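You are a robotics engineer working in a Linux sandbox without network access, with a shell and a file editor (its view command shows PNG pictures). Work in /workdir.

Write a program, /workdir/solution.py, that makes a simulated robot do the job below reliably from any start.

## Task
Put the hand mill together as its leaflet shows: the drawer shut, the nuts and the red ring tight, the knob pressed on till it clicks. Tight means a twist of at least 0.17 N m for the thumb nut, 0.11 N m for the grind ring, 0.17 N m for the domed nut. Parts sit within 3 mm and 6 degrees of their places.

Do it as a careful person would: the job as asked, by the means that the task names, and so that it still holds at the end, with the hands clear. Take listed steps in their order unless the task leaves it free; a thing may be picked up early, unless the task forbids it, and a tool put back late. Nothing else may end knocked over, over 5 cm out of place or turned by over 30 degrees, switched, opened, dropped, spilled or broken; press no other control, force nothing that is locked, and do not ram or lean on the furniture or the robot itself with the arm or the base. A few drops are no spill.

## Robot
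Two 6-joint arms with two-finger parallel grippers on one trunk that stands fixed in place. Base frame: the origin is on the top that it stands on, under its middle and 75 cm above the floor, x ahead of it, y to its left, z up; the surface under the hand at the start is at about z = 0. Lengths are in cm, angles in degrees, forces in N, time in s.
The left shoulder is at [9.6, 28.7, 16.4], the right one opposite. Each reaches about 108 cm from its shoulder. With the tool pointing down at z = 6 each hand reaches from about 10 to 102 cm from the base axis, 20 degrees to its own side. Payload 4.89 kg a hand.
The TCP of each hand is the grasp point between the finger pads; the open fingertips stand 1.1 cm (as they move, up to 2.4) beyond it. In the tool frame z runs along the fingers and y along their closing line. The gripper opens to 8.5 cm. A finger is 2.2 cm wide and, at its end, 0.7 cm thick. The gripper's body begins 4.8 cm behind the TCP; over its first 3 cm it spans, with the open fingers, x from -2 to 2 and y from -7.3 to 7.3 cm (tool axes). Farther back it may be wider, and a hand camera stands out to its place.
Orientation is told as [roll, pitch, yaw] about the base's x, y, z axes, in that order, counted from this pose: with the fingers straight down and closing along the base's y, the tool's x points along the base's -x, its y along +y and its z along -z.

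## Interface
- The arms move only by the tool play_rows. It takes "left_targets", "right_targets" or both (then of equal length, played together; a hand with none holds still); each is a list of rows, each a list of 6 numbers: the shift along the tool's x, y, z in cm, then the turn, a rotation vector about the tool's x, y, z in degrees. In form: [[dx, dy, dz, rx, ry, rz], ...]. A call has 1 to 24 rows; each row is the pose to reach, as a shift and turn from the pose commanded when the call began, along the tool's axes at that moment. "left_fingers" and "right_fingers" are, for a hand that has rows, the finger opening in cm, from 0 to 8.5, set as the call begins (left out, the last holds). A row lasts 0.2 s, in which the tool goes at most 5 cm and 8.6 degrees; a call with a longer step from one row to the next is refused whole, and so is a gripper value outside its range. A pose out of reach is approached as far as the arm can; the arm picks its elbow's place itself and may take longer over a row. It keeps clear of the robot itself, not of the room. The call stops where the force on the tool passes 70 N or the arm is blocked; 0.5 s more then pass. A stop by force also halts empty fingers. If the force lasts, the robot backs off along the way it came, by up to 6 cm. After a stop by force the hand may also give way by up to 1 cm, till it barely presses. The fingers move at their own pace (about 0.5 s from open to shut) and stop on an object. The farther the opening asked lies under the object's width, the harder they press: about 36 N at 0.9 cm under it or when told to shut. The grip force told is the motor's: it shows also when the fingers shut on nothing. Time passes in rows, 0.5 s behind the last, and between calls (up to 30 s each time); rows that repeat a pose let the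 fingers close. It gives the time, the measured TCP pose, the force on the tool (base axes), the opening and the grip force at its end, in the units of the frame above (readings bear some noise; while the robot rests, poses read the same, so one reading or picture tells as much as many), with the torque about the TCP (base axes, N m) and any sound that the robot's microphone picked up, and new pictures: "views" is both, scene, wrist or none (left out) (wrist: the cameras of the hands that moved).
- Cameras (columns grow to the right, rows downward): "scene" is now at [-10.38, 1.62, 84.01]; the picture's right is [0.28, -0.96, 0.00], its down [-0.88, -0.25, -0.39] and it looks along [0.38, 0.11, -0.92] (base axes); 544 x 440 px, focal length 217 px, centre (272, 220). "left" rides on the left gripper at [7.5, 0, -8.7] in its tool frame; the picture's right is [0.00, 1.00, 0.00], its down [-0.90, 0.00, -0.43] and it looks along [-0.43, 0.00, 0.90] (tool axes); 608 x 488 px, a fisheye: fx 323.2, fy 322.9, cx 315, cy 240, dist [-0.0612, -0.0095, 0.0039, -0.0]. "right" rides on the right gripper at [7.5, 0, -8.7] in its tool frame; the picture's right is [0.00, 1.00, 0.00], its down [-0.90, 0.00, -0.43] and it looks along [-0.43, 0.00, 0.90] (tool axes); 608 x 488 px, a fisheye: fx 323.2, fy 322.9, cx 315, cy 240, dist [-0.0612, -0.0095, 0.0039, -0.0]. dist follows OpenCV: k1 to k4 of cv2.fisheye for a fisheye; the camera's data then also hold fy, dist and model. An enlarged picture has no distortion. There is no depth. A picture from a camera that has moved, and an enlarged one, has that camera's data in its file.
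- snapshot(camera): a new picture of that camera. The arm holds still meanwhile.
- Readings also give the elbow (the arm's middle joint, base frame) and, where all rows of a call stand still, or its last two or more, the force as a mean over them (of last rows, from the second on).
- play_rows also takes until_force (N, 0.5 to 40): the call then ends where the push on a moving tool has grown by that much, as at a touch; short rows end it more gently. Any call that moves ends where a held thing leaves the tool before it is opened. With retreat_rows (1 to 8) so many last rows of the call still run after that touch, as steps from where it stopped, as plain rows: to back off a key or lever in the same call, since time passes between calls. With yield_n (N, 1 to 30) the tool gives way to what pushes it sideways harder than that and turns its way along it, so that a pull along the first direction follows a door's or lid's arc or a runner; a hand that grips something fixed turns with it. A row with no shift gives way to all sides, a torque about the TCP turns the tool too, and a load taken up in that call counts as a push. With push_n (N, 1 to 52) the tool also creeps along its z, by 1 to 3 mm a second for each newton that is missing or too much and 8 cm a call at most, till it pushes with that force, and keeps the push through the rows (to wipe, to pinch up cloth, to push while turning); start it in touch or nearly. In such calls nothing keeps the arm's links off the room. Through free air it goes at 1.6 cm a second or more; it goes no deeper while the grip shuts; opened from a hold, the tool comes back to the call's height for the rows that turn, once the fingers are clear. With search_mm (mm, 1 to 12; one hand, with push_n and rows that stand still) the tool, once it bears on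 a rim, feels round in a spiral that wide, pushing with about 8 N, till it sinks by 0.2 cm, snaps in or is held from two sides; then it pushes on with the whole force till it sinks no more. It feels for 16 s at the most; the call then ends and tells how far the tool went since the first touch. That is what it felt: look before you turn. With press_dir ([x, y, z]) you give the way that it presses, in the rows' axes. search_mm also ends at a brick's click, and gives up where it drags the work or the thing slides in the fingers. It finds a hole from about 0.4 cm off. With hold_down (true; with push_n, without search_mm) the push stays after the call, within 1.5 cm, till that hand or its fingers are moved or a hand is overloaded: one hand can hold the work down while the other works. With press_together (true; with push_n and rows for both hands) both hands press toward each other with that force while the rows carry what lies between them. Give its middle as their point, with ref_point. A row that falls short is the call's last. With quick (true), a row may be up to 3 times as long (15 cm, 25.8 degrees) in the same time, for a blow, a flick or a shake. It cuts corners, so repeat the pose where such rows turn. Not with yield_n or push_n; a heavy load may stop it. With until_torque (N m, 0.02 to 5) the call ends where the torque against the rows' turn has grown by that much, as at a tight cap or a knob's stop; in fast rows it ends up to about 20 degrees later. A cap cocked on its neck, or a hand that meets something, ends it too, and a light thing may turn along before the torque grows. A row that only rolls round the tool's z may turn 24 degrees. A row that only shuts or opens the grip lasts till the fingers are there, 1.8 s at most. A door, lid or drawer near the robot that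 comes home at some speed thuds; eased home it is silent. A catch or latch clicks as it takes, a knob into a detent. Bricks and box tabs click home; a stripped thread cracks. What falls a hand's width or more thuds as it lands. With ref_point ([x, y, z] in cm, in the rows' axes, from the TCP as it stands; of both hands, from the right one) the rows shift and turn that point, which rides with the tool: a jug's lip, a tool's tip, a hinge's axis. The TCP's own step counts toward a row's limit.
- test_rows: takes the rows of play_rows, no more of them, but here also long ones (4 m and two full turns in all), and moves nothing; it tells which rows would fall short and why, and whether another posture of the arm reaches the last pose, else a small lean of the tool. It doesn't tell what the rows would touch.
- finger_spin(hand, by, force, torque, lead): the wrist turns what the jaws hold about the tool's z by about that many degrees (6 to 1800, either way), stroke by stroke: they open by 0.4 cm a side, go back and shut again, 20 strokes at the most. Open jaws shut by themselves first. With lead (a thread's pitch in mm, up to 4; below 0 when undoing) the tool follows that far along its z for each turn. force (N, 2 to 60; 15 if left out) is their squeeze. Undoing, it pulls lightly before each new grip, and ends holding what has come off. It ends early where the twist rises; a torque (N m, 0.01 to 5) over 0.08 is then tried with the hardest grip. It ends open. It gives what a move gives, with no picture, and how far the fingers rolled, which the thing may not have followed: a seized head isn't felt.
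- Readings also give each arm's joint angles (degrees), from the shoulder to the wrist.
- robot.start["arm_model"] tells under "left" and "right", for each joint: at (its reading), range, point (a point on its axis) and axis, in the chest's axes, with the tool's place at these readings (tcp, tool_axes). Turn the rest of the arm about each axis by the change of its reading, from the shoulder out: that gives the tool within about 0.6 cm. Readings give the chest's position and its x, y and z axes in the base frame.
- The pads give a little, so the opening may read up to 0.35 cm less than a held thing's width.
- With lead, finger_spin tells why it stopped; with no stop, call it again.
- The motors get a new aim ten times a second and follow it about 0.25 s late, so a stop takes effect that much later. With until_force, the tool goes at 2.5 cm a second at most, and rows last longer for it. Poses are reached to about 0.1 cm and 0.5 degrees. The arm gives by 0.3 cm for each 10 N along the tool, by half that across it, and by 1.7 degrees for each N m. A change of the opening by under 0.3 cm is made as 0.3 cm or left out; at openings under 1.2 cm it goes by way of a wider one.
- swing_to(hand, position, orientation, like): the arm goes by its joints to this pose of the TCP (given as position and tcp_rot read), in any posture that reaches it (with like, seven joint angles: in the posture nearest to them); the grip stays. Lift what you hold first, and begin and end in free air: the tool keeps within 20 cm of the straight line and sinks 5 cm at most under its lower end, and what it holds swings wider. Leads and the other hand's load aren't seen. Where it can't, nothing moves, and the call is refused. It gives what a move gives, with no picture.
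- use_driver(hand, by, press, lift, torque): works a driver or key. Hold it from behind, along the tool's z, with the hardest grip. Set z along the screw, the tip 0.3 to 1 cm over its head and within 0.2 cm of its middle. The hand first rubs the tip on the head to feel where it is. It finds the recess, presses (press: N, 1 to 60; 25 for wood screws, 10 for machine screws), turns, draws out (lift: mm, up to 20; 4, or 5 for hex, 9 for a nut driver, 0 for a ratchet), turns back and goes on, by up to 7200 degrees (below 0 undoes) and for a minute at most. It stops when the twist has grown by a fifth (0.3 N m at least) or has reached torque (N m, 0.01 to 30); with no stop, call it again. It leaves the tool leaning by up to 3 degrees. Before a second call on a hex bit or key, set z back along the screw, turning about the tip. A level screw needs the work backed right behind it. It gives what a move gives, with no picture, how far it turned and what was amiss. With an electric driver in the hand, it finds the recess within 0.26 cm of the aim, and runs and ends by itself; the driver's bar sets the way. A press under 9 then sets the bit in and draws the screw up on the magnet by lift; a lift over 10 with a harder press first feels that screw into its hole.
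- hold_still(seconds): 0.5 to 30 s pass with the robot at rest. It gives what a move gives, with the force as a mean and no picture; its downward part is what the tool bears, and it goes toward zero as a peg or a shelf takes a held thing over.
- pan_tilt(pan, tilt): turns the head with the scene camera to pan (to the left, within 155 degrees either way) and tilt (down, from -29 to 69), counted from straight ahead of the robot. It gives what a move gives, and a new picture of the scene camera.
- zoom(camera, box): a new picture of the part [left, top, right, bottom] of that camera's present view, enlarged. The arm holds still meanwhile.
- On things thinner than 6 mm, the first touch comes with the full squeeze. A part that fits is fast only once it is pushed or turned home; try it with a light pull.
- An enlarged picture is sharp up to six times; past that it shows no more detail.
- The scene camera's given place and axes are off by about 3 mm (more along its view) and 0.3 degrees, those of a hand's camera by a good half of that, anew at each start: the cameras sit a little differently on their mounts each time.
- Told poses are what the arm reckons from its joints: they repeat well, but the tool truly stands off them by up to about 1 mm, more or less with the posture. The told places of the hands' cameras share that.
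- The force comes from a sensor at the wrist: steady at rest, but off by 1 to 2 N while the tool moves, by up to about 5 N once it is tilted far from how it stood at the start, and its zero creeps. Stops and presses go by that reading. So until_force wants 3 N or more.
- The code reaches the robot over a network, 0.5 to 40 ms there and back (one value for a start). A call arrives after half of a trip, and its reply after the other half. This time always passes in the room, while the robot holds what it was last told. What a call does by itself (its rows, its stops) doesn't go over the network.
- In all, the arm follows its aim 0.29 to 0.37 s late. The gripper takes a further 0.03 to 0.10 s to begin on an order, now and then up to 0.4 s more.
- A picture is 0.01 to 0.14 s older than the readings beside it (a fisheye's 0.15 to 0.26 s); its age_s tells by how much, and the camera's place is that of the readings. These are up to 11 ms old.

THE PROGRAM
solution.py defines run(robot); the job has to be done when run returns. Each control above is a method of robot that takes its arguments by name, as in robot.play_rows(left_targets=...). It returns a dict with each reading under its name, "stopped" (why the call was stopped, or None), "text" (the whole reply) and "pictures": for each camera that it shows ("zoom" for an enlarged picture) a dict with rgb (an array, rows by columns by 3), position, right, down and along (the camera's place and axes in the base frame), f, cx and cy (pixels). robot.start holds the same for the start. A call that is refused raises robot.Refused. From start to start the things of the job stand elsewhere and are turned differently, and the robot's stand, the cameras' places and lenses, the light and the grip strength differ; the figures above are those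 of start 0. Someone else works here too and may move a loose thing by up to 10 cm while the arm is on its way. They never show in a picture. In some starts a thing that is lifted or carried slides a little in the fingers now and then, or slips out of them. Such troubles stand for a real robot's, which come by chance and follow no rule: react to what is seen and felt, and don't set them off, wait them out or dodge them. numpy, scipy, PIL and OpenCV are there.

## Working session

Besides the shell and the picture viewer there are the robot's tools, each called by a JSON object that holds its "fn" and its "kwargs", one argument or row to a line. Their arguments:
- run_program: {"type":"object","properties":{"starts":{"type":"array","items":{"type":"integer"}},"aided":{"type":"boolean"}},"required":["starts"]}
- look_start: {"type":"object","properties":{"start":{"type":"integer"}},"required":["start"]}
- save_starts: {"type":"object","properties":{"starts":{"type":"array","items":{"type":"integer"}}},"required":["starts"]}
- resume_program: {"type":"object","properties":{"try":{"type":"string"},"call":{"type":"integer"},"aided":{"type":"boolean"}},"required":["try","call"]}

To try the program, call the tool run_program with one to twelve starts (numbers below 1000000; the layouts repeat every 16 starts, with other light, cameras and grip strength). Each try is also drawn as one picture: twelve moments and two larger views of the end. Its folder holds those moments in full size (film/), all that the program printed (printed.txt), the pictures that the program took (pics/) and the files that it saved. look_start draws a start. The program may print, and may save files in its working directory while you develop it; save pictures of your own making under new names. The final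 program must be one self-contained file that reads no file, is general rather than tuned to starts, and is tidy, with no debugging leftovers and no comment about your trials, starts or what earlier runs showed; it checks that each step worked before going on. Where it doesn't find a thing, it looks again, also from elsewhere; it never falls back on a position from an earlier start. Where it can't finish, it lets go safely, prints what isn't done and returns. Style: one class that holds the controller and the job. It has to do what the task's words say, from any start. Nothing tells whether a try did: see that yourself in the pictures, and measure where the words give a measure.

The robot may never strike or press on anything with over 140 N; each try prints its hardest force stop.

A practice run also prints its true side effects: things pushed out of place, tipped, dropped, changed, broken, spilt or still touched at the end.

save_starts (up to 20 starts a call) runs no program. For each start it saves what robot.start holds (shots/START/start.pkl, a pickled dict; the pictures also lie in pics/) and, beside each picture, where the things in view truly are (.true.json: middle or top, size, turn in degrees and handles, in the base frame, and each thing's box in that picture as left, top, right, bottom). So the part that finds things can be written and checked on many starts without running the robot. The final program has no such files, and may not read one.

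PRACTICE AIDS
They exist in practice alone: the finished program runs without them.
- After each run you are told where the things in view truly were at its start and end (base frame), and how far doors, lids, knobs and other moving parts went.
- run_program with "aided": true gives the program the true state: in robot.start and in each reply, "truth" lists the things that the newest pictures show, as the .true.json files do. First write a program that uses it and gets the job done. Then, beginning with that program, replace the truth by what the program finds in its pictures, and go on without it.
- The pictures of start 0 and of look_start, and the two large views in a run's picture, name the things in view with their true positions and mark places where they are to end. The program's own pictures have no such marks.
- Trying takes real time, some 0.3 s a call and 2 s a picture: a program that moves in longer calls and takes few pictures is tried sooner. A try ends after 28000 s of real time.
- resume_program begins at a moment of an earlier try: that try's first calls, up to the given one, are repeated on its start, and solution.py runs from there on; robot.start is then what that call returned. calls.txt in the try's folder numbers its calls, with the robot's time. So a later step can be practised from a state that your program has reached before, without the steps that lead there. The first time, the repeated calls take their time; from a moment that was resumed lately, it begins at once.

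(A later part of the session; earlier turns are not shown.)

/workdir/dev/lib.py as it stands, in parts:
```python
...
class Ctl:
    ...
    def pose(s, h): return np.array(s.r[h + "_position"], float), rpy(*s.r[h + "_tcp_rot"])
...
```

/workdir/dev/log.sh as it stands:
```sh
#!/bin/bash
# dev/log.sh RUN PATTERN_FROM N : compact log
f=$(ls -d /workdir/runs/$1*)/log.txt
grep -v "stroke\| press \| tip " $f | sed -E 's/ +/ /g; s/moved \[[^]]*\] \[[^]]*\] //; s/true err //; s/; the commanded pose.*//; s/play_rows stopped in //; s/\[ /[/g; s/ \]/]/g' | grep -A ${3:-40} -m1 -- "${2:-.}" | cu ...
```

{"fn": "run_program", "kwargs": {
  "starts": [65,66,67,68,69,70,71,73,74,76,77,78],
  "aided": true
}}

```text
start 65: the program ran to its end; ended at 1449 s after 622 calls; force stops 0; side effects: none; picture: runs/040_start65/film.png
truly, at the start (base frame, cm): mill case middle [32.4, 13.8, 6.9], turned -85.0 degrees; grounds drawer middle [21.6, 30.5, 1.9], turned 150.0 degrees; mill spindle middle [38.4, -15.1, 6.8], turned -89.0 degrees; cone burr middle [51.1, 17.5, 0.9], turned -117.0 degrees; ring burr middle [43.6, 27.3, 0.9], turned -126.0 degrees; bean hopper middle [27.8, 48.3, 2.1], turned 74.0 degrees; bearing bridge middle [50.7, 47.8, 0.9], turned 161.0 degrees; mill spring middle [32.8, -26.7, 0.6], turned -32.0 degrees; spring collar middle [37.1, -28.7, 0.4], turned -89.0 degrees; mill crank middle [48.9, -18.7, 1.1], turned -111.0 degrees; thumb nut middle [40.9, -1.5, 2.1], turned -121.0 degrees; thumb nut middle [27.7, -7.8, 2.1], turned 16.0 degrees; grind ring middle [22.1, -12.6, 0.7], turned -175.0 degrees; domed nut middle [49.6, 6.5, 0.9], turned 43.0 degrees; crank knob middle [41.9, -24.1, 1.5], turned -176.0 degrees; hand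 mill leaflet middle [64.2, 18.0, 13.3], turned -90.0 degrees
truly, at the end (base frame, cm): mill case middle [31.9, 13.7, 6.9], turned -87.0 degrees; grounds drawer middle [30.6, 13.6, 2.9], turned -86.0 degrees; mill spindle middle [31.9, 13.7, 11.8], turned -88.0 degrees; cone burr middle [31.9, 13.7, 7.5], turned 143.0 degrees; ring burr middle [31.9, 13.7, 7.5], turned -95.0 degrees; bean hopper middle [32.0, 13.6, 9.7], turned 22.0 degrees; bearing bridge middle [31.9, 13.7, 12.7], turned 93.0 degrees; mill spring middle [31.9, 13.7, 14.7], turned 12.0 degrees; spring collar middle [31.9, 13.6, 15.7], turned 21.0 degrees; mill crank middle [32.0, 9.9, 17.2], turned -88.0 degrees; thumb nut middle [32.2, 8.4, 13.3], turned -140.0 degrees; thumb nut middle [31.6, 19.0, 13.3], turned 13.0 degrees; grind ring middle [31.9, 13.7, 13.4], turned 102.0 degrees; domed nut middle [31.9, 13.6, 17.9], turned -1.0 degrees; crank knob middle [32.1, 6.0, 18.3], turned -174.0 degrees; dispenser tap leaflet middle [64.2, -45.0, 13.3], turned -90.0 degrees
truly, parts that move: pizza box lid flap turns from 90 (shut) to 0 (open) degrees: 0 at the start, 0 to 0 on the way, 0 at the end
The hand mill is put together.

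start 66: the program ran to its end; ended at 1984 s after 879 calls; force stops 0; side effects: none; picture: runs/040_start66/film.png
truly, at the start (base frame, cm): mill case middle [26.7, 14.5, 6.9], turned 97.0 degrees; grounds drawer middle [42.7, 14.1, 1.9], turned 103.0 degrees; mill spindle middle [42.8, -14.8, 6.8], turned -92.0 degrees; cone burr middle [40.3, 31.6, 0.9], turned 156.0 degrees; ring burr middle [39.5, 42.2, 0.9], turned -154.0 degrees; bean hopper middle [22.4, 48.8, 2.1], turned 51.0 degrees; bearing bridge middle [32.0, 33.2, 0.9], turned -89.0 degrees; mill spring middle [21.6, -2.0, 0.6], turned 30.0 degrees; spring collar middle [23.9, -23.0, 0.4], turned -23.0 degrees; mill crank middle [38.1, -24.8, 1.1], turned 46.0 degrees; thumb nut middle [50.9, -3.1, 0.7], turned -159.0 degrees; thumb nut middle [45.4, -21.0, 0.7], turned 7.0 degrees; grind ring middle [21.1, 26.7, 0.7], turned -76.0 degrees; domed nut middle [19.1, 2.4, 0.9], turned 80.0 degrees; crank knob middle [36.8, -3.2, 2.9], turned 59.0 degrees; mill parts board middle [37.6, -6.6, 1.1], turned -92.0 degrees
truly, at the end (base frame, cm): mill case middle [25.9, 13.4, 6.9], turned 101.0 degrees; grounds drawer middle [27.2, 13.6, 2.9], turned 102.0 degrees; mill spindle middle [25.9, 13.4, 11.8], turned 9.0 degrees; cone burr middle [25.9, 13.4, 7.5], turned -92.0 degrees; ring burr middle [25.9, 13.4, 7.5], turned -141.0 degrees; bean hopper middle [25.9, 13.4, 9.7], turned 7.0 degrees; bearing bridge middle [25.9, 13.3, 12.7], turned -79.0 degrees; mill spring middle [25.9, 13.3, 14.7], turned 37.0 degrees; spring collar middle [25.8, 13.4, 15.7], turned 6.0 degrees; mill crank middle [25.2, 17.0, 17.2], turned 99.0 degrees; thumb nut middle [24.9, 18.6, 13.3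], turned -100.0 degrees; thumb nut middle [26.8, 8.2, 13.3], turned 66.0 degrees; grind ring middle [25.9, 13.3, 13.4], turned -97.0 degrees; domed nut middle [25.8, 13.4, 17.9], turned 132.0 degrees; crank knob middle [24.6, 20.9, 18.3], turned 129.0 degrees; dispenser tap leaflet middle [64.2, -45.0, 13.3], turned -90.0 degrees
truly, parts that move: pizza box lid flap turns from 90 (shut) to 0 (open) degrees: 0 at the start, 0 to 0 on the way, 0 at the end
trying again: the hopper was missed
trying again: the bridge did not come up
trying again: the ring is not where it was
trying again: the mill is not where it was
trying again: the crank does not go onto its place
trying again: the crank has slipped
The hand mill is put together.

start 67: the program ran to its end; ended at 1675 s after 754 calls; force stops 0; side effects: none; picture: runs/040_start67/film.png
truly, at the start (base frame, cm): mill case middle [39.4, 17.4, 6.9], turned 149.0 degrees; grounds drawer middle [18.6, 25.0, 1.9], turned 123.0 degrees; mill spindle middle [37.3, -23.8, 6.8], turned -92.0 degrees; cone burr middle [20.7, 7.8, 0.9], turned 108.0 degrees; ring burr middle [36.9, 42.8, 0.9], turned -115.0 degrees; bean hopper middle [27.6, 43.2, 2.1], turned -159.0 degrees; bearing bridge middle [49.2, 40.4, 0.9], turned 93.0 degrees; mill spring middle [21.5, 15.3, 0.6], turned 159.0 degrees; spring collar middle [21.4, -11.4, 0.4], turned 167.0 degrees; mill crank middle [48.8, -4.8, 1.1], turned 48.0 degrees; thumb nut middle [25.8, -27.6, 0.7], turned -168.0 degrees; thumb nut middle [22.8, -0.9, 0.7], turned 7.0 degrees; grind ring middle [32.2, -10.4, 2.1], turned -176.0 degrees; domed nut middle [39.8, -18.6, 2.3], turned -167.0 degrees; crank knob middle [30.1, 4.6, 1.5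], turned -160.0 degrees; mill parts board middle [32.1, -15.6, 1.1], turned -92.0 degrees
truly, at the end (base frame, cm): mill case middle [37.7, 14.5, 6.9], turned 147.0 degrees; grounds drawer middle [38.4, 15.5, 2.9], turned 147.0 degrees; mill spindle middle [37.7, 14.5, 11.8], turned -123.0 degrees; cone burr middle [37.8, 14.5, 7.5], turned -10.0 degrees; ring burr middle [37.7, 14.6, 7.5], turned -113.0 degrees; bean hopper middle [37.7, 14.6, 9.7], turned -148.0 degrees; bearing bridge middle [37.8, 14.5, 12.7], turned -33.0 degrees; mill spring middle [37.7, 14.5, 14.7], turned 134.0 degrees; spring collar middle [37.7, 14.5, 15.7], turned 157.0 degrees; mill crank middle [34.6, 16.6, 17.2], turned 147.0 degrees; thumb nut middle [33.3, 17.4, 13.3], turned -131.0 degrees; thumb nut middle [42.2, 11.6, 13.3], turned 20.0 degrees; grind ring middle [37.8, 14.5, 13.4], turned -166.0 degrees; domed nut middle [37.7, 14.6, 17.9], turned 179.0 degrees; crank knob middle [31.4, 18.7, 18.3], turned 161.0 degrees; hand mill leaflet middle [64.1, 19.9, 13.3], turned -89.0 degrees
truly, parts that move: pizza box lid flap turns from 90 (shut) to 0 (open) degrees: 0 at the start, 0 to 0 on the way, 0 at the end
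trying again: the right hand has no clear way
trying again: the drawer has slipped
trying again: the drawer does not go into the case
trying again: the left hand did not arrive: stopped in row 14 (left hand): the held thing left the tool; the c
The hand mill is put together.

start 68: the program ran to its end; ended at 1774 s after 820 calls; force stops 0; side effects: none; picture: runs/040_start68/film.png
truly, at the start (base frame, cm): mill case middle [44.3, 16.2, 6.9], turned -72.0 degrees; grounds drawer middle [23.8, 20.6, 1.9], turned 132.0 degrees; mill spindle middle [40.3, -14.5, 6.8], turned -90.0 degrees; cone burr middle [31.4, 5.8, 0.9], turned 167.0 degrees; ring burr middle [41.1, 29.0, 0.9], turned 159.0 degrees; bean hopper middle [30.5, 34.8, 2.1], turned 6.0 degrees; bearing bridge middle [41.2, 48.6, 0.9], turned -99.0 degrees; mill spring middle [50.1, 3.2, 0.6], turned -138.0 degrees; spring collar middle [22.1, -12.5, 0.4], turned 97.0 degrees; mill crank middle [45.9, -21.8, 1.1], turned -145.0 degrees; thumb nut middle [23.8, 5.0, 0.7], turned 103.0 degrees; thumb nut middle [46.3, -9.9, 0.7], turned 38.0 degrees; grind ring middle [19.6, -1.5, 0.7], turned -110.0 degrees; domed nut middle [38.5, 0.6, 2.3], turned -47.0 degrees; crank knob middle [23.2, -0.8, 1.3], turned 160.0 degrees; hand mill leaflet middle [63.8, 17.4, 13.3], turned -91.0 degrees
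truly, at the end (base frame, cm): mill case middle [44.4, 16.7, 6.9], turned -75.0 degrees; grounds drawer middle [43.2, 16.4, 2.9], turned -75.0 degrees; mill spindle middle [44.4, 16.7, 11.8], turned 14.0 degrees; cone burr middle [44.4, 16.7, 7.5], turned -150.0 degrees; ring burr middle [44.4, 16.7, 7.5], turned 144.0 degrees; bean hopper middle [44.5, 16.8, 9.7], turned -13.0 degrees; bearing bridge middle [44.4, 16.8, 12.7], turned 105.0 degrees; mill spring middle [44.4, 16.8, 14.7], turned -118.0 degrees; spring collar middle [44.4, 16.7, 15.7], turned 147.0 degrees; mill crank middle [45.3, 13.1, 17.2], turned -75.0 degrees; thumb nut middle [45.8, 11.6, 13.3], turned 111.0 degrees; thumb nut middle [43.0, 21.8, 13.3], turned 41.0 degrees; grind ring middle [44.4, 16.8, 13.4], turned -118.0 degrees; domed nut middle [44.4, 16.7, 17.9], turned 23.0 degrees; crank knob middle [46.3, 9.4, 18.3], turned -111.0 degrees; dispenser tap leaflet middle [64.2, -45.0, 13.3], turned -90.0 degrees
truly, parts that move: pizza box lid flap turns from 90 (shut) to 0 (open) degrees: 0 at the start, 0 to 0 on the way, 0 at the end
trying again: the second nut did not come up
trying again: the spindle's square cannot be set
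trying again: the spindle's square cannot be set
trying again: the crank does not go onto its place
The hand mill is put together.

start 69: the program ran to its end; ended at 1446 s after 616 calls; force stops 0; side effects: none; picture: runs/040_start69/film.png
truly, at the start (base frame, cm): mill case middle [35.2, 12.7, 6.9], turned 23.0 degrees; grounds drawer middle [6.9, 21.2, 1.9], turned -166.0 degrees; mill spindle middle [40.3, -19.5, 6.8], turned -90.0 degrees; cone burr middle [32.1, 28.5, 0.9], turned -162.0 degrees; ring burr middle [48.8, 17.1, 0.9], turned 29.0 degrees; bean hopper middle [42.6, 43.1, 2.1], turned 85.0 degrees; bearing bridge middle [41.7, 32.0, 0.9], turned 162.0 degrees; mill spring middle [14.6, 6.5, 0.6], turned -156.0 degrees; spring collar middle [46.7, -2.8, 0.4], turned -52.0 degrees; mill crank middle [36.5, -29.3, 1.1], turned 175.0 degrees; thumb nut middle [21.3, 11.4, 0.7], turned 6.0 degrees; thumb nut middle [37.3, -9.1, 2.1], turned -175.0 degrees; grind ring middle [48.5, 2.5, 0.7], turned 177.0 degrees; domed nut middle [33.4, -24.6, 0.9], turned -23.0 degrees; crank knob middle [47.9, -10.3, 1.5], turned 123.0 degrees; hand mill leaflet middle [64.2, 13.0, 13.3], turned -90.0 degrees
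truly, at the end (base frame, cm): mill case middle [32.1, 17.0, 6.9], turned 43.0 degrees; grounds drawer middle [32.9, 16.1, 2.9], turned 43.0 degrees; mill spindle middle [32.1, 17.0, 11.8], turned -92.0 degrees; cone burr middle [32.1, 16.9, 7.5], turned 80.0 degrees; ring burr middle [32.1, 17.0, 7.5], turned 8.0 degrees; bean hopper middle [32.2, 17.0, 9.7], turned 105.0 degrees; bearing bridge middle [32.1, 17.0, 12.7], turned -137.0 degrees; mill spring middle [32.2, 17.0, 14.7], turned -174.0 degrees; spring collar middle [32.1, 16.9, 15.7], turned 13.0 degrees; mill crank middle [35.9, 16.8, 16.7], turned -2.0 degrees; thumb nut middle [35.9, 20.6, 13.3], turned 31.0 degrees; thumb nut middle [28.2, 13.3, 13.3], turned -153.0 degrees; grind ring middle [32.1, 17.0, 13.4], turned -173.0 degrees; domed nut middle [32.2, 16.9, 18.5], turned -45.0 degrees; crank knob middle [47.9, -10.3, 1.5], turned 123.0 degrees
truly, parts that move: pizza box lid flap turns from 90 (shut) to 0 (open) degrees: 0 at the start, 0 to 0 on the way, 0 at the end
trying again: the drawer was missed
trying again: the left hand did not arrive: None
trying again: the left hand did not arrive: None
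trying again: the left hand did not arrive: None
trying again: the left hand did not arrive: None
trying again: the left hand did not arrive: None
Stopped because the left hand did not arrive: None. Not done: screw the domed nut tight; press the knob on; se

start 70: the program ran to its end; ended at 1427 s after 695 calls; force stops 0; side effects: none; picture: runs/040_start70/film.png
truly, at the start (base frame, cm): mill case middle [35.0, 10.2, 6.9], turned -78.0 degrees; grounds drawer middle [26.9, 25.4, 1.9], turned 101.0 degrees; mill spindle middle [41.7, -19.2, 6.8], turned -91.0 degrees; cone burr middle [18.9, -2.9, 0.9], turned 145.0 degrees; ring burr middle [38.9, 25.1, 0.9], turned 79.0 degrees; bean hopper middle [24.1, 40.3, 2.1], turned 92.0 degrees; bearing bridge middle [46.2, 39.7, 0.9], turned -178.0 degrees; mill spring middle [20.3, 14.7, 0.6], turned 95.0 degrees; spring collar middle [51.5, -25.7, 0.4], turned -162.0 degrees; mill crank middle [48.6, 4.0, 1.1], turned -100.0 degrees; thumb nut middle [28.4, -21.5, 2.1], turned 102.0 degrees; thumb nut middle [23.7, -4.2, 0.7], turned -27.0 degrees; grind ring middle [50.7, -6.6, 0.7], turned 57.0 degrees; domed nut middle [41.1, -11.5, 2.3], turned 58.0 degrees; crank knob middle [22.1, -12.2, 1.5], turned 101.0 degrees; pizza box lid flap middle [38.5, 58.5, 0.2], turned to 0.0 degrees (shut 90.0, open 0.0)
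truly, at the end (base frame, cm): mill case middle [35.5, 10.9, 6.9], turned -81.0 degrees; grounds drawer middle [34.3, 10.7, 2.9], turned -81.0 degrees; mill spindle middle [35.5, 11.0, 11.8], turned -80.0 degrees; cone burr middle [35.4, 11.0, 7.5], turned 98.0 degrees; ring burr middle [35.5, 10.9, 7.5], turned 91.0 degrees; bean hopper middle [35.5, 10.9, 9.7], turned 57.0 degrees; bearing bridge middle [35.5, 11.0, 12.7], turned 99.0 degrees; mill spring middle [35.5, 11.0, 14.7], turned 73.0 degrees; spring collar middle [35.5, 11.0, 15.7], turned -77.0 degrees; mill crank middle [36.1, 7.3, 17.2], turned -81.0 degrees; thumb nut middle [34.6, 16.2, 13.3], turned 108.0 degrees; thumb nut middle [36.3, 5.7, 13.3], turned -19.0 degrees; grind ring middle [35.5, 11.0, 13.4], turned 103.0 degrees; domed nut middle [35.5, 11.0, 17.9], turned 40.0 degrees; crank knob middle [36.7, 3.5, 18.3], turned 97.0 degrees
truly, parts that move: pizza box lid flap turns from 90 (shut) to 0 (open) degrees: 0 at the start, 0 to 0 on the way, 0 at the end
trying again: the ring was missed
The hand mill is put together.

start 71: the program ran to its end; ended at 190 s after 97 calls; force stops 0; side effects: none; picture: runs/040_start71/film.png
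truly, at the start (base frame, cm): mill case middle [26.9, 24.4, 6.9], turned 122.0 degrees; grounds drawer middle [44.4, 23.6, 1.9], turned -113.0 degrees; mill spindle middle [40.3, -19.5, 6.8], turned -90.0 degrees; cone burr middle [49.9, -15.4, 0.9], turned 40.0 degrees; ring burr middle [48.9, -1.5, 0.9], turned 115.0 degrees; bean hopper middle [33.7, 41.6, 2.1], turned 101.0 degrees; bearing bridge middle [49.3, 44.2, 0.9], turned 113.0 degrees; mill spring middle [12.7, -1.7, 0.6], turned 179.0 degrees; spring collar middle [48.6, -21.9, 0.4], turned -164.0 degrees; mill crank middle [20.0, -6.7, 1.1], turned -16.0 degrees; thumb nut middle [30.9, 0.4, 0.7], turned 103.0 degrees; thumb nut middle [42.9, 14.3, 0.7], turned 12.0 degrees; grind ring middle [33.5, 9.2, 0.7], turned 1.0 degrees; domed nut middle [20.1, 6.7, 0.9], turned -148.0 degrees; crank knob middle [29.4, -25.3, 1.5], turned 73.0 degrees; mill parts board middle [34.8, -11.5, 1.1], turned -90.0 degrees
truly, at the end (base frame, cm): mill case middle [26.9, 24.4, 6.9], turned 122.0 degrees; grounds drawer middle [44.4, 23.6, 1.9], turned -113.0 degrees; mill spindle middle [40.3, -19.5, 6.8], turned -90.0 degrees; cone burr middle [49.9, -15.4, 0.9], turned 40.0 degrees; ring burr middle [48.9, -1.5, 0.9], turned 115.0 degrees; bean hopper middle [33.7, 41.6, 2.1], turned 101.0 degrees; bearing bridge middle [49.3, 44.2, 0.9], turned 113.0 degrees; mill spring middle [12.7, -1.7, 0.6], turned 179.0 degrees; spring collar middle [48.6, -21.9, 0.4], turned -164.0 degrees; mill crank middle [20.0, -6.7, 1.1], turned -16.0 degrees; thumb nut middle [30.9, 0.4, 0.7], turned 103.0 degrees; thumb nut middle [42.9, 14.3, 0.7], turned 12.0 degrees; grind ring middle [33.5, 9.2, 0.7], turned 1.0 degrees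; domed nut middle [20.1, 6.7, 0.9], turned -148.0 degrees; crank knob middle [29.4, -25.3, 1.5], turned 73.0 degrees
truly, parts that move: pizza box lid flap turns from 90 (shut) to 0 (open) degrees: 0 at the start, 0 to 0 on the way, 0 at the end
trying again: the left camera could not be checked on the case
trying again: the left camera could not be checked on the case
trying again: the left camera could not be checked on the case
trying again: the left camera could not be checked on the case
trying again: the left camera could not be checked on the case
Stopped because the left camera could not be checked on the case. Not done: find the workplace; find the parts

start 73: the program ran to its end; ended at 1601 s after 658 calls; force stops 0; side effects: none; picture: runs/040_start73/film.png
truly, at the start (base frame, cm): mill case middle [31.6, 11.0, 6.9], turned -93.0 degrees; grounds drawer middle [26.6, 26.5, 1.9], turned -76.0 degrees; mill spindle middle [29.9, -19.9, 6.8], turned -78.0 degrees; cone burr middle [25.0, -5.8, 2.3], turned 72.0 degrees; ring burr middle [43.0, 16.1, 0.9], turned 87.0 degrees; bean hopper middle [46.2, 30.5, 2.1], turned -116.0 degrees; bearing bridge middle [24.4, 40.5, 0.9], turned -104.0 degrees; mill spring middle [39.4, -3.7, 0.6], turned 166.0 degrees; spring collar middle [45.2, 5.2, 0.4], turned 154.0 degrees; mill crank middle [20.8, 14.3, 1.1], turned -88.0 degrees; thumb nut middle [42.9, -24.9, 0.7], turned 103.0 degrees; thumb nut middle [17.8, -26.5, 0.7], turned 94.0 degrees; grind ring middle [50.2, 20.3, 0.7], turned -16.0 degrees; domed nut middle [45.3, -19.6, 0.9], turned -55.0 degrees; crank knob middle [15.4, -16.6, 2.9], turned -34.0 degrees; hand mill leaflet middle [65.1, 11.6, 13.3], turned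 -89.0 degrees
truly, at the end (base frame, cm): mill case middle [30.5, 11.4, 6.9], turned -90.0 degrees; grounds drawer middle [29.3, 11.4, 2.9], turned -90.0 degrees; mill spindle middle [30.5, 11.4, 11.8], turned -90.0 degrees; cone burr middle [30.5, 11.4, 7.5], turned 51.0 degrees; ring burr middle [30.5, 11.3, 7.5], turned 160.0 degrees; bean hopper middle [30.5, 11.3, 9.7], turned -174.0 degrees; bearing bridge middle [30.5, 11.5, 12.7], turned -90.0 degrees; mill spring middle [30.5, 11.5, 14.7], turned -176.0 degrees; spring collar middle [30.5, 11.4, 15.7], turned 175.0 degrees; mill crank middle [30.5, 7.7, 17.2], turned -90.0 degrees; thumb nut middle [30.5, 6.1, 13.3], turned 133.0 degrees; thumb nut middle [30.5, 16.7, 13.3], turned 20.0 degrees; grind ring middle [30.5, 11.5, 13.4], turned -34.0 degrees; domed nut middle [30.5, 11.4, 17.9], turned -53.0 degrees; crank knob middle [30.5, 3.8, 18.3], turned -31.0 degrees
truly, parts that move: pizza box lid flap turns from 90 (shut) to 0 (open) degrees: 0 at the start, 0 to 0 on the way, 0 at the end
trying again: the mill is not where it was
The hand mill is put together.

start 74: the program ran to its end; ended at 1622 s after 727 calls; force stops 0; side effects: none; picture: runs/040_start74/film.png
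truly, at the start (base frame, cm): mill case middle [37.8, 11.3, 6.9], turned -168.0 degrees; grounds drawer middle [20.0, 23.9, 1.9], turned -77.0 degrees; mill spindle middle [38.7, -21.9, 6.8], turned -95.0 degrees; cone burr middle [44.1, -9.4, 1.6], turned -146.0 degrees; ring burr middle [31.2, 46.1, 0.9], turned 126.0 degrees; bean hopper middle [21.5, 38.8, 2.1], turned 74.0 degrees; bearing bridge middle [40.4, 33.2, 0.9], turned -22.0 degrees; mill spring middle [39.3, -3.8, 2.0], turned -108.0 degrees; spring collar middle [15.0, -5.9, 0.4], turned -108.0 degrees; mill crank middle [19.8, 4.8, 1.1], turned -4.0 degrees; thumb nut middle [19.2, 9.9, 0.7], turned 176.0 degrees; thumb nut middle [46.1, -15.2, 0.7], turned -151.0 degrees; grind ring middle [50.9, 21.9, 0.7], turned -157.0 degrees; domed nut middle [51.0, -3.3, 0.9], turned 124.0 degrees; crank knob middle [21.7, -21.3, 1.3], turned -148.0 degrees; hand mill leaflet middle [64.2, 13.0, 13.3], turned -90.0 degrees
truly, at the end (base frame, cm): mill case middle [37.8, 11.1, 6.9], turned -169.0 degrees; grounds drawer middle [37.6, 12.3, 2.9], turned -169.0 degrees; mill spindle middle [37.8, 11.1, 11.8], turned -79.0 degrees; cone burr middle [37.8, 11.1, 7.5], turned -108.0 degrees; ring burr middle [37.7, 11.1, 7.5], turned 59.0 degrees; bean hopper middle [37.7, 11.2, 9.7], turned 87.0 degrees; bearing bridge middle [37.9, 11.1, 12.7], turned 11.0 degrees; mill spring middle [37.8, 11.1, 14.7], turned -102.0 degrees; spring collar middle [37.8, 11.1, 15.7], turned -81.0 degrees; mill crank middle [34.2, 10.4, 17.2], turned -169.0 degrees; thumb nut middle [43.0, 12.1, 13.3], turned 143.0 degrees; thumb nut middle [32.6, 10.0, 13.3], turned -143.0 degrees; grind ring middle [37.9, 11.1, 13.4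], turned -164.0 degrees; domed nut middle [37.8, 11.1, 17.9], turned 85.0 degrees; crank knob middle [30.3, 9.7, 18.3], turned 125.0 degrees
truly, parts that move: pizza box lid flap turns from 90 (shut) to 0 (open) degrees: 0 at the start, 0 to 0 on the way, 0 at the end
trying again: the bridge was missed
trying again: the spindle's square cannot be set
trying again: the spindle's square cannot be set
trying again: the spindle's square cannot be set
The hand mill is put together.

start 76: the program ran to its end; ended at 1557 s after 656 calls; force stops 0; side effects: none; picture: runs/040_start76/film.png
truly, at the start (base frame, cm): mill case middle [21.1, 30.3, 6.9], turned 144.0 degrees; grounds drawer middle [26.0, 51.2, 1.9], turned 108.0 degrees; mill spindle middle [40.3, 0.5, 6.8], turned -90.0 degrees; cone burr middle [48.0, 41.1, 0.9], turned 31.0 degrees; ring burr middle [46.6, 53.1, 0.9], turned -75.0 degrees; bean hopper middle [11.1, 61.5, 2.1], turned -113.0 degrees; bearing bridge middle [39.9, 61.2, 0.9], turned 174.0 degrees; mill spring middle [38.9, 25.6, 0.6], turned -156.0 degrees; spring collar middle [41.9, 39.8, 0.4], turned -175.0 degrees; mill crank middle [47.7, 21.9, 1.1], turned -71.0 degrees; thumb nut middle [32.0, 14.6, 2.1], turned 31.0 degrees; thumb nut middle [21.0, 1.3, 0.7], turned -41.0 degrees; grind ring middle [45.4, -3.8, 0.7], turned -21.0 degrees; domed nut middle [31.7, -3.3, 1.1], turned 169.0 degrees; crank knob middle [24.9, -4.2, 1.5], turned -83.0 degrees; mill parts board middle [34.8, 8.5, 1.1], turned -90.0 degrees
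truly, at the end (base frame, cm): mill case middle [18.9, 13.1, 6.9], turned -94.0 degrees; grounds drawer middle [17.7, 13.2, 2.9], turned -94.0 degrees; mill spindle middle [18.9, 13.1, 11.8], turned -93.0 degrees; cone burr middle [19.0, 13.2, 7.5], turned 13.0 degrees; ring burr middle [18.9, 13.1, 7.5], turned -58.0 degrees; bean hopper middle [19.0, 13.0, 9.7], turned -174.0 degrees; bearing bridge middle [19.0, 13.2, 12.7], turned 87.0 degrees; mill spring middle [19.0, 13.2, 14.7], turned -167.0 degrees; spring collar middle [19.0, 13.1, 15.7], turned 129.0 degrees; mill crank middle [18.7, 9.4, 17.2], turned -93.0 degrees; thumb nut middle [19.3, 18.4, 13.3], turned -44.0 degrees; thumb nut middle [18.6, 7.8, 13.3], turned -65.0 degrees; grind ring middle [19.0, 13.2, 13.4], turned -9.0 degrees; domed nut middle [18.9, 13.1, 17.9], turned 133.0 degrees; crank knob middle [18.5, 5.5, 18.3], turned -106.0 degrees; hand mill leaflet middle [64.1, 33.9, 13.3], turned -90.0 degrees
truly, parts that move: pizza box lid flap turns from 90 (shut) to 0 (open) degrees: 0 at the start, 0 to 0 on the way, 0 at the end
trying again: the mill is not where it was
trying again: the bridge was missed
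The hand mill is put together.

start 77: the program ran to its end; ended at 1919 s after 855 calls; force stops 0; side effects: none; picture: runs/040_start77/film.png
truly, at the start (base frame, cm): mill case middle [36.7, 10.9, 6.9], turned 178.0 degrees; grounds drawer middle [16.2, 28.5, 1.9], turned 48.0 degrees; mill spindle middle [45.5, -20.9, 6.8], turned -79.0 degrees; cone burr middle [38.3, 26.3, 0.9], turned -123.0 degrees; ring burr middle [23.7, 40.6, 0.9], turned 49.0 degrees; bean hopper middle [15.0, 7.8, 2.1], turned -65.0 degrees; bearing bridge middle [37.8, 35.3, 0.9], turned 131.0 degrees; mill spring middle [47.9, 21.3, 0.6], turned 56.0 degrees; spring collar middle [21.4, -23.8, 0.4], turned 9.0 degrees; mill crank middle [18.6, -4.4, 1.1], turned -34.0 degrees; thumb nut middle [38.4, -29.4, 0.7], turned -99.0 degrees; thumb nut middle [47.9, 2.7, 0.7], turned 177.0 degrees; grind ring middle [50.2, 27.3, 0.7], turned 77.0 degrees; domed nut middle [35.0, -20.8, 2.3], turned -21.0 degrees; crank knob middle [19.0, -17.5, 1.5], turned -89.0 degrees; hand mill leaflet middle [64.2, 12.9, 13.3], turned -91.0 degrees
truly, at the end (base frame, cm): mill case middle [36.4, 7.5, 6.9], turned 176.0 degrees; grounds drawer middle [36.5, 8.7, 2.9], turned 176.0 degrees; mill spindle middle [36.4, 7.5, 11.8], turned -94.0 degrees; cone burr middle [36.4, 7.5, 7.5], turned 131.0 degrees; ring burr middle [36.4, 7.5, 7.5], turned -27.0 degrees; bean hopper middle [36.4, 7.6, 9.7], turned -101.0 degrees; bearing bridge middle [36.5, 7.5, 12.7], turned 176.0 degrees; mill spring middle [36.4, 7.5, 14.7], turned 36.0 degrees; spring collar middle [36.4, 7.5, 15.7], turned 87.0 degrees; mill crank middle [32.7, 7.7, 17.2], turned 176.0 degrees;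 thumb nut middle [31.1, 7.9, 13.3], turned -33.0 degrees; thumb nut middle [41.7, 7.1, 13.3], turned -112.0 degrees; grind ring middle [36.5, 7.5, 13.4], turned 50.0 degrees; domed nut middle [36.4, 7.5, 17.9], turned -44.0 degrees; crank knob middle [28.8, 8.0, 18.3], turned -92.0 degrees
truly, parts that move: pizza box lid flap turns from 90 (shut) to 0 (open) degrees: 0 at the start, 0 to 0 on the way, 0 at the end
trying again: the left hand did not arrive: stopped in row 17 (left hand): the held thing left the tool; the c
trying again: the drawer does not go into the case
trying again: the drawer did not come up
trying again: the right hand did not arrive: stopped in row 6 (right hand): the held thing left the tool; the
trying again: the left hand did not arrive: stopped in row 10 (left hand): the held thing left the tool; the c
The hand mill is put together.

start 78: the program ran to its end; ended at 1426 s after 597 calls; force stops 0; side effects: none; picture: runs/040_start78/film.png
truly, at the start (base frame, cm): mill case middle [38.6, 22.3, 6.9], turned -174.0 degrees; grounds drawer middle [21.9, 17.6, 1.9], turned -56.0 degrees; mill spindle middle [40.3, -14.5, 6.8], turned -90.0 degrees; cone burr middle [39.6, -5.9, 2.3], turned 29.0 degrees; ring burr middle [24.1, 36.1, 0.9], turned 147.0 degrees; bean hopper middle [26.5, 45.1, 2.1], turned 175.0 degrees; bearing bridge middle [50.5, 50.0, 0.9], turned 64.0 degrees; mill spring middle [53.9, -11.6, 0.6], turned -70.0 degrees; spring collar middle [48.4, 4.1, 0.4], turned 132.0 degrees; mill crank middle [24.9, -16.0, 1.1], turned 111.0 degrees; thumb nut middle [41.8, 5.7, 1.1], turned 0.0 degrees; thumb nut middle [32.3, -19.8, 0.7], turned -60.0 degrees; grind ring middle [19.9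, -4.2, 0.7], turned -19.0 degrees; domed nut middle [21.9, -6.7, 0.9], turned 142.0 degrees; crank knob middle [45.4, -20.8, 1.5], turned -39.0 degrees; hand mill leaflet middle [63.2, 21.0, 13.3], turned -89.0 degrees
truly, at the end (base frame, cm): mill case middle [38.7, 22.4, 6.9], turned -178.0 degrees; grounds drawer middle [38.6, 23.6, 2.9], turned -178.0 degrees; mill spindle middle [38.7, 22.4, 11.8], turned -43.0 degrees; cone burr middle [38.6, 22.4, 7.5], turned 104.0 degrees; ring burr middle [38.6, 22.4, 7.5], turned 84.0 degrees; bean hopper middle [38.6, 22.4, 9.7], turned 165.0 degrees; bearing bridge middle [38.7, 22.4, 12.7], turned 2.0 degrees; mill spring middle [38.7, 22.4, 14.7], turned -43.0 degrees; spring collar middle [38.7, 22.4, 15.7], turned 160.0 degrees; mill crank middle [24.9, -16.1, 1.1], turned 112.0 degrees; thumb nut middle [44.0, 22.6, 13.3], turned 17.0 degrees; thumb nut middle [33.4, 22.3, 13.3], turned -11.0 degrees; grind ring middle [38.7, 22.4, 13.4], turned -95.0 degrees; domed nut middle [21.9, -6.7, 0.9], turned 142.0 degrees; crank knob middle [45.4, -20.8, 1.5], turned -39.0 degrees; dispenser tap leaflet middle [64.2, -45.0, 13.3], turned -90.0 degrees
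truly, parts that move: pizza box lid flap turns from 90 (shut) to 0 (open) degrees: 0 at the start, 0 to 0 on the way, 0 at the end
trying again: the crank was missed
trying again: the crank was missed
trying again: the crank was missed
trying again: the crank was missed
trying again: the crank was missed
Stopped because the crank was missed. Not done: put the crank on; screw the domed nut tight; press the knob on
```

```bash
cd /workdir
cat > dev/why.sh <<'EOF'
#!/bin/bash
# dev/why.sh RUN BEFORE [MAX] [AFTER]: context of the troubles
f=$(ls -d /workdir/runs/$1*)/log.txt
grep -v "stroke\| press \| tip \| candidates " $f | sed -E 's/ +/ /g; s/true err //; s/; the commanded pose.*//; s/play_rows stopped in //; s/\[ /[/g; s/ \]/]/g; s/ [0-9]+s\/[0-9]+ / /; s/stopped in row ([0-9]+) \([a-z]+ hand\): the force on the tool changed by as much as was asked/touch\1/' | grep -B ${2:-5} -A ${4:-0} -m ${3:-20} "^trying" | cut -c1-${5:-200}
EOF
chmod +x dev/why.sh; dev/why.sh 040_start78 4 2; echo =====; dev/log.sh 040_start71 . 9 200; echo =====; dev/why.sh 040_start69 6 3
```

```text
#477 mill case [38.67 22.39 0.01 y-178.2 t0.0] share 0.86 moved [-0.01 -0. 0.01] [-0. 0. -0.] | [0.03 0.01 0.03] yaw -178 tilt 0
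#481 square [38.65, 22.39, 19.0] [-0.1, -0.1, 137.0] F [-0.6, -0.2, 2.3] T [0.04, -0.15, 0.01] o 0.68 37.0
#483 shift crank left 0 [23.60 -12.57 2.82 y111.1 t180.0] [51.65 -9.33 2.81 y120.0 t180.0]
#488 last look crank [26.29 -19.58 0.02 y111.1 t0.0] share 0.65 moved [-0.01 -0.01 0.01] [-0.02 -0.01 0.] | [-0.07 0.17 -0.02] yaw 111 tilt 0
trying again: the crank was missed
--
#501 square [38.81, 22.38, 19.06] [0.1, 0.2, -43.4] F [-0.1, 0.0, 1.0] T [0.06, -0.04, 0.05] o 0.72 36.7
#511 judge crank 2 l [26.33 -19.59 -0.01 y111.4 t0.0] score 1.26 lead 0.83 colour 0.35 | [-0.09 0.19 0.01] yaw 112 tilt 0
#511 shift crank left 0 [23.59 -12.60 2.79 y111.4 t180.0] [13.96 2.02 2.81 y-160.0 t180.0]
#513 last look crank [26.37 -19.56 -0.00 y111.6 t0.0] share 0.71 moved [0.04 0.03 0.01] [-0.03 -0.01 0.19] | [-0.12 0.17 0.01] yaw 112 tilt 0
trying again: the crank was missed
=====
#0 0s/0 STEP 0 find the workplace
#5 6s/8 candidates case [28.12 23.77 0.00 y-79.5 t0.0] 0.14 [56.16 6.22 0.00 y-35.3 t0.0] 0.09 [59.17 18.06 0.00 y50.7 t0.0] 0.07 [21.01 14.18 -0.00 y-71.4 t0.0] 0.05
#5 6s/8 wide case [28.12 23.77 0.00 y-79.5 t0.0] share 0.00 | [-1.22 0.63 0.04] yaw 122 tilt 0
#5 6s/11 candidates board [35.04 -11.31 -0.01 y-90.1 t0.0] 0.39 [41.63 28.96 0.00 y-25.9 t0.0] 0.15
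#5 6s/11 wide board [35.04 -11.31 -0.01 y-90.1 t0.0] share 0.00 
#5 6s/11 candidates leaflet [61.85 13.21 13.20 y0.3 t60.0] 0.37
#5 6s/11 wide leaflet [61.85 13.21 13.20 y0.3 t60.0] share 0.00 
#15 29s/27 quarters [-0.07 -0.21 0.13 0.11]
#15 29s/27 calibrated case [28.00 24.04 0.00 y-74.6 t0.0] share 0.13 | [-1.1 0.36 0.04] yaw 122 tilt 0
trying again: the left camera could not be checked on the case
=====
#134 in hand case [35.13 12.64 6.46 y23.6 t0.8] share 0.47 moved [0. 0.16 0.1] [-0.78 -0.05 -0.22] | [-0.02 -0.08 -0.02] yaw 23 tilt 1
#137 lowered case 0.06 [28.89, 12.9, 11.52] [-1.0, 0.2, 143.0] F [-0.3, 0.1, -5.2] T [-0.26, 0.11, -0.01] o 1.2 28.7
#141 mill case [32.24 17.10 0.01 y52.5 t0.0] share 0.65 moved [0.09 -0.04 -0.05] [-0.09 0.26 -0.7] | [-0.04 -0.1 0.03] yaw 52 tilt 0
#141 STEP 3 put the drawer in
#141 shift drawer left 15 [2.36 21.05 3.63 y104.3 t165.0] [14.21 -12.37 3.82 y90.0 t165.0]
#145 last look drawer [7.06 20.24 -0.18 y-165.7 t0.0] share 0.73 moved [0.02 0.02 0.] [0.01 -0.01 -0.] | [0.07 0.09 0.19] yaw -166 tilt 0
trying again: the drawer was missed
--
#571 in hand dome [33.47 -24.60 6.55 y79.1 t0.1] share 0.76 moved [0.05 0. 0.01] [0. 0. 0.] | [-0.07 0. 0.] yaw -23 tilt 1
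#573 mill case [32.13 16.93 -0.04 y43.2 t0.0] share 0.89 moved [0.15 -0. 0.03] [-0. 0. 0.09] | [-0.03 0.07 0.08] yaw 43 tilt 0
#574 in hand dome [33.67 19.53 19.98 y58.1 t0.4] share 0.64 moved [-0.01 -0. 0.01] [-0. 0. -0.] | [0.03 -0.04 -0.03] yaw -45 tilt 1
#578 lowered dome 0.43 [32.2, 16.97, 20.7] [-0.3, 0.0, 58.1] F [-0.6, 0.1, 0.4] T [-0.02, -0.01, -0.02] o 2.31 29.1
#580 lowered dome 0.05 [32.15, 16.93, 20.32] [-0.2, 0.0, 58.1] F [-1.1, -0.3, 0.8] T [0.03, -0.09, -0.01] o 2.31 29.0
 NOTE 584 left hand out of reach, approached as far as the arm can: row 9 (row 9: the arm would meet the other arm; short by 1.3 cm and 2.0 degrees)
trying again: the left hand did not arrive: None
#589 mill case [32.08 17.04 -0.03 y43.1 t0.0] share 0.91 moved [-0.05 0.12 0.] [0. -0. -0.09] | [0.02 -0.04 0.07] yaw 43 tilt 0
 NOTE 591 left hand out of reach, approached as far as the arm can: row 9 (row 9: the arm would meet the other arm; short by 1.3 cm and 2.0 degrees)
trying again: the left hand did not arrive: None
```

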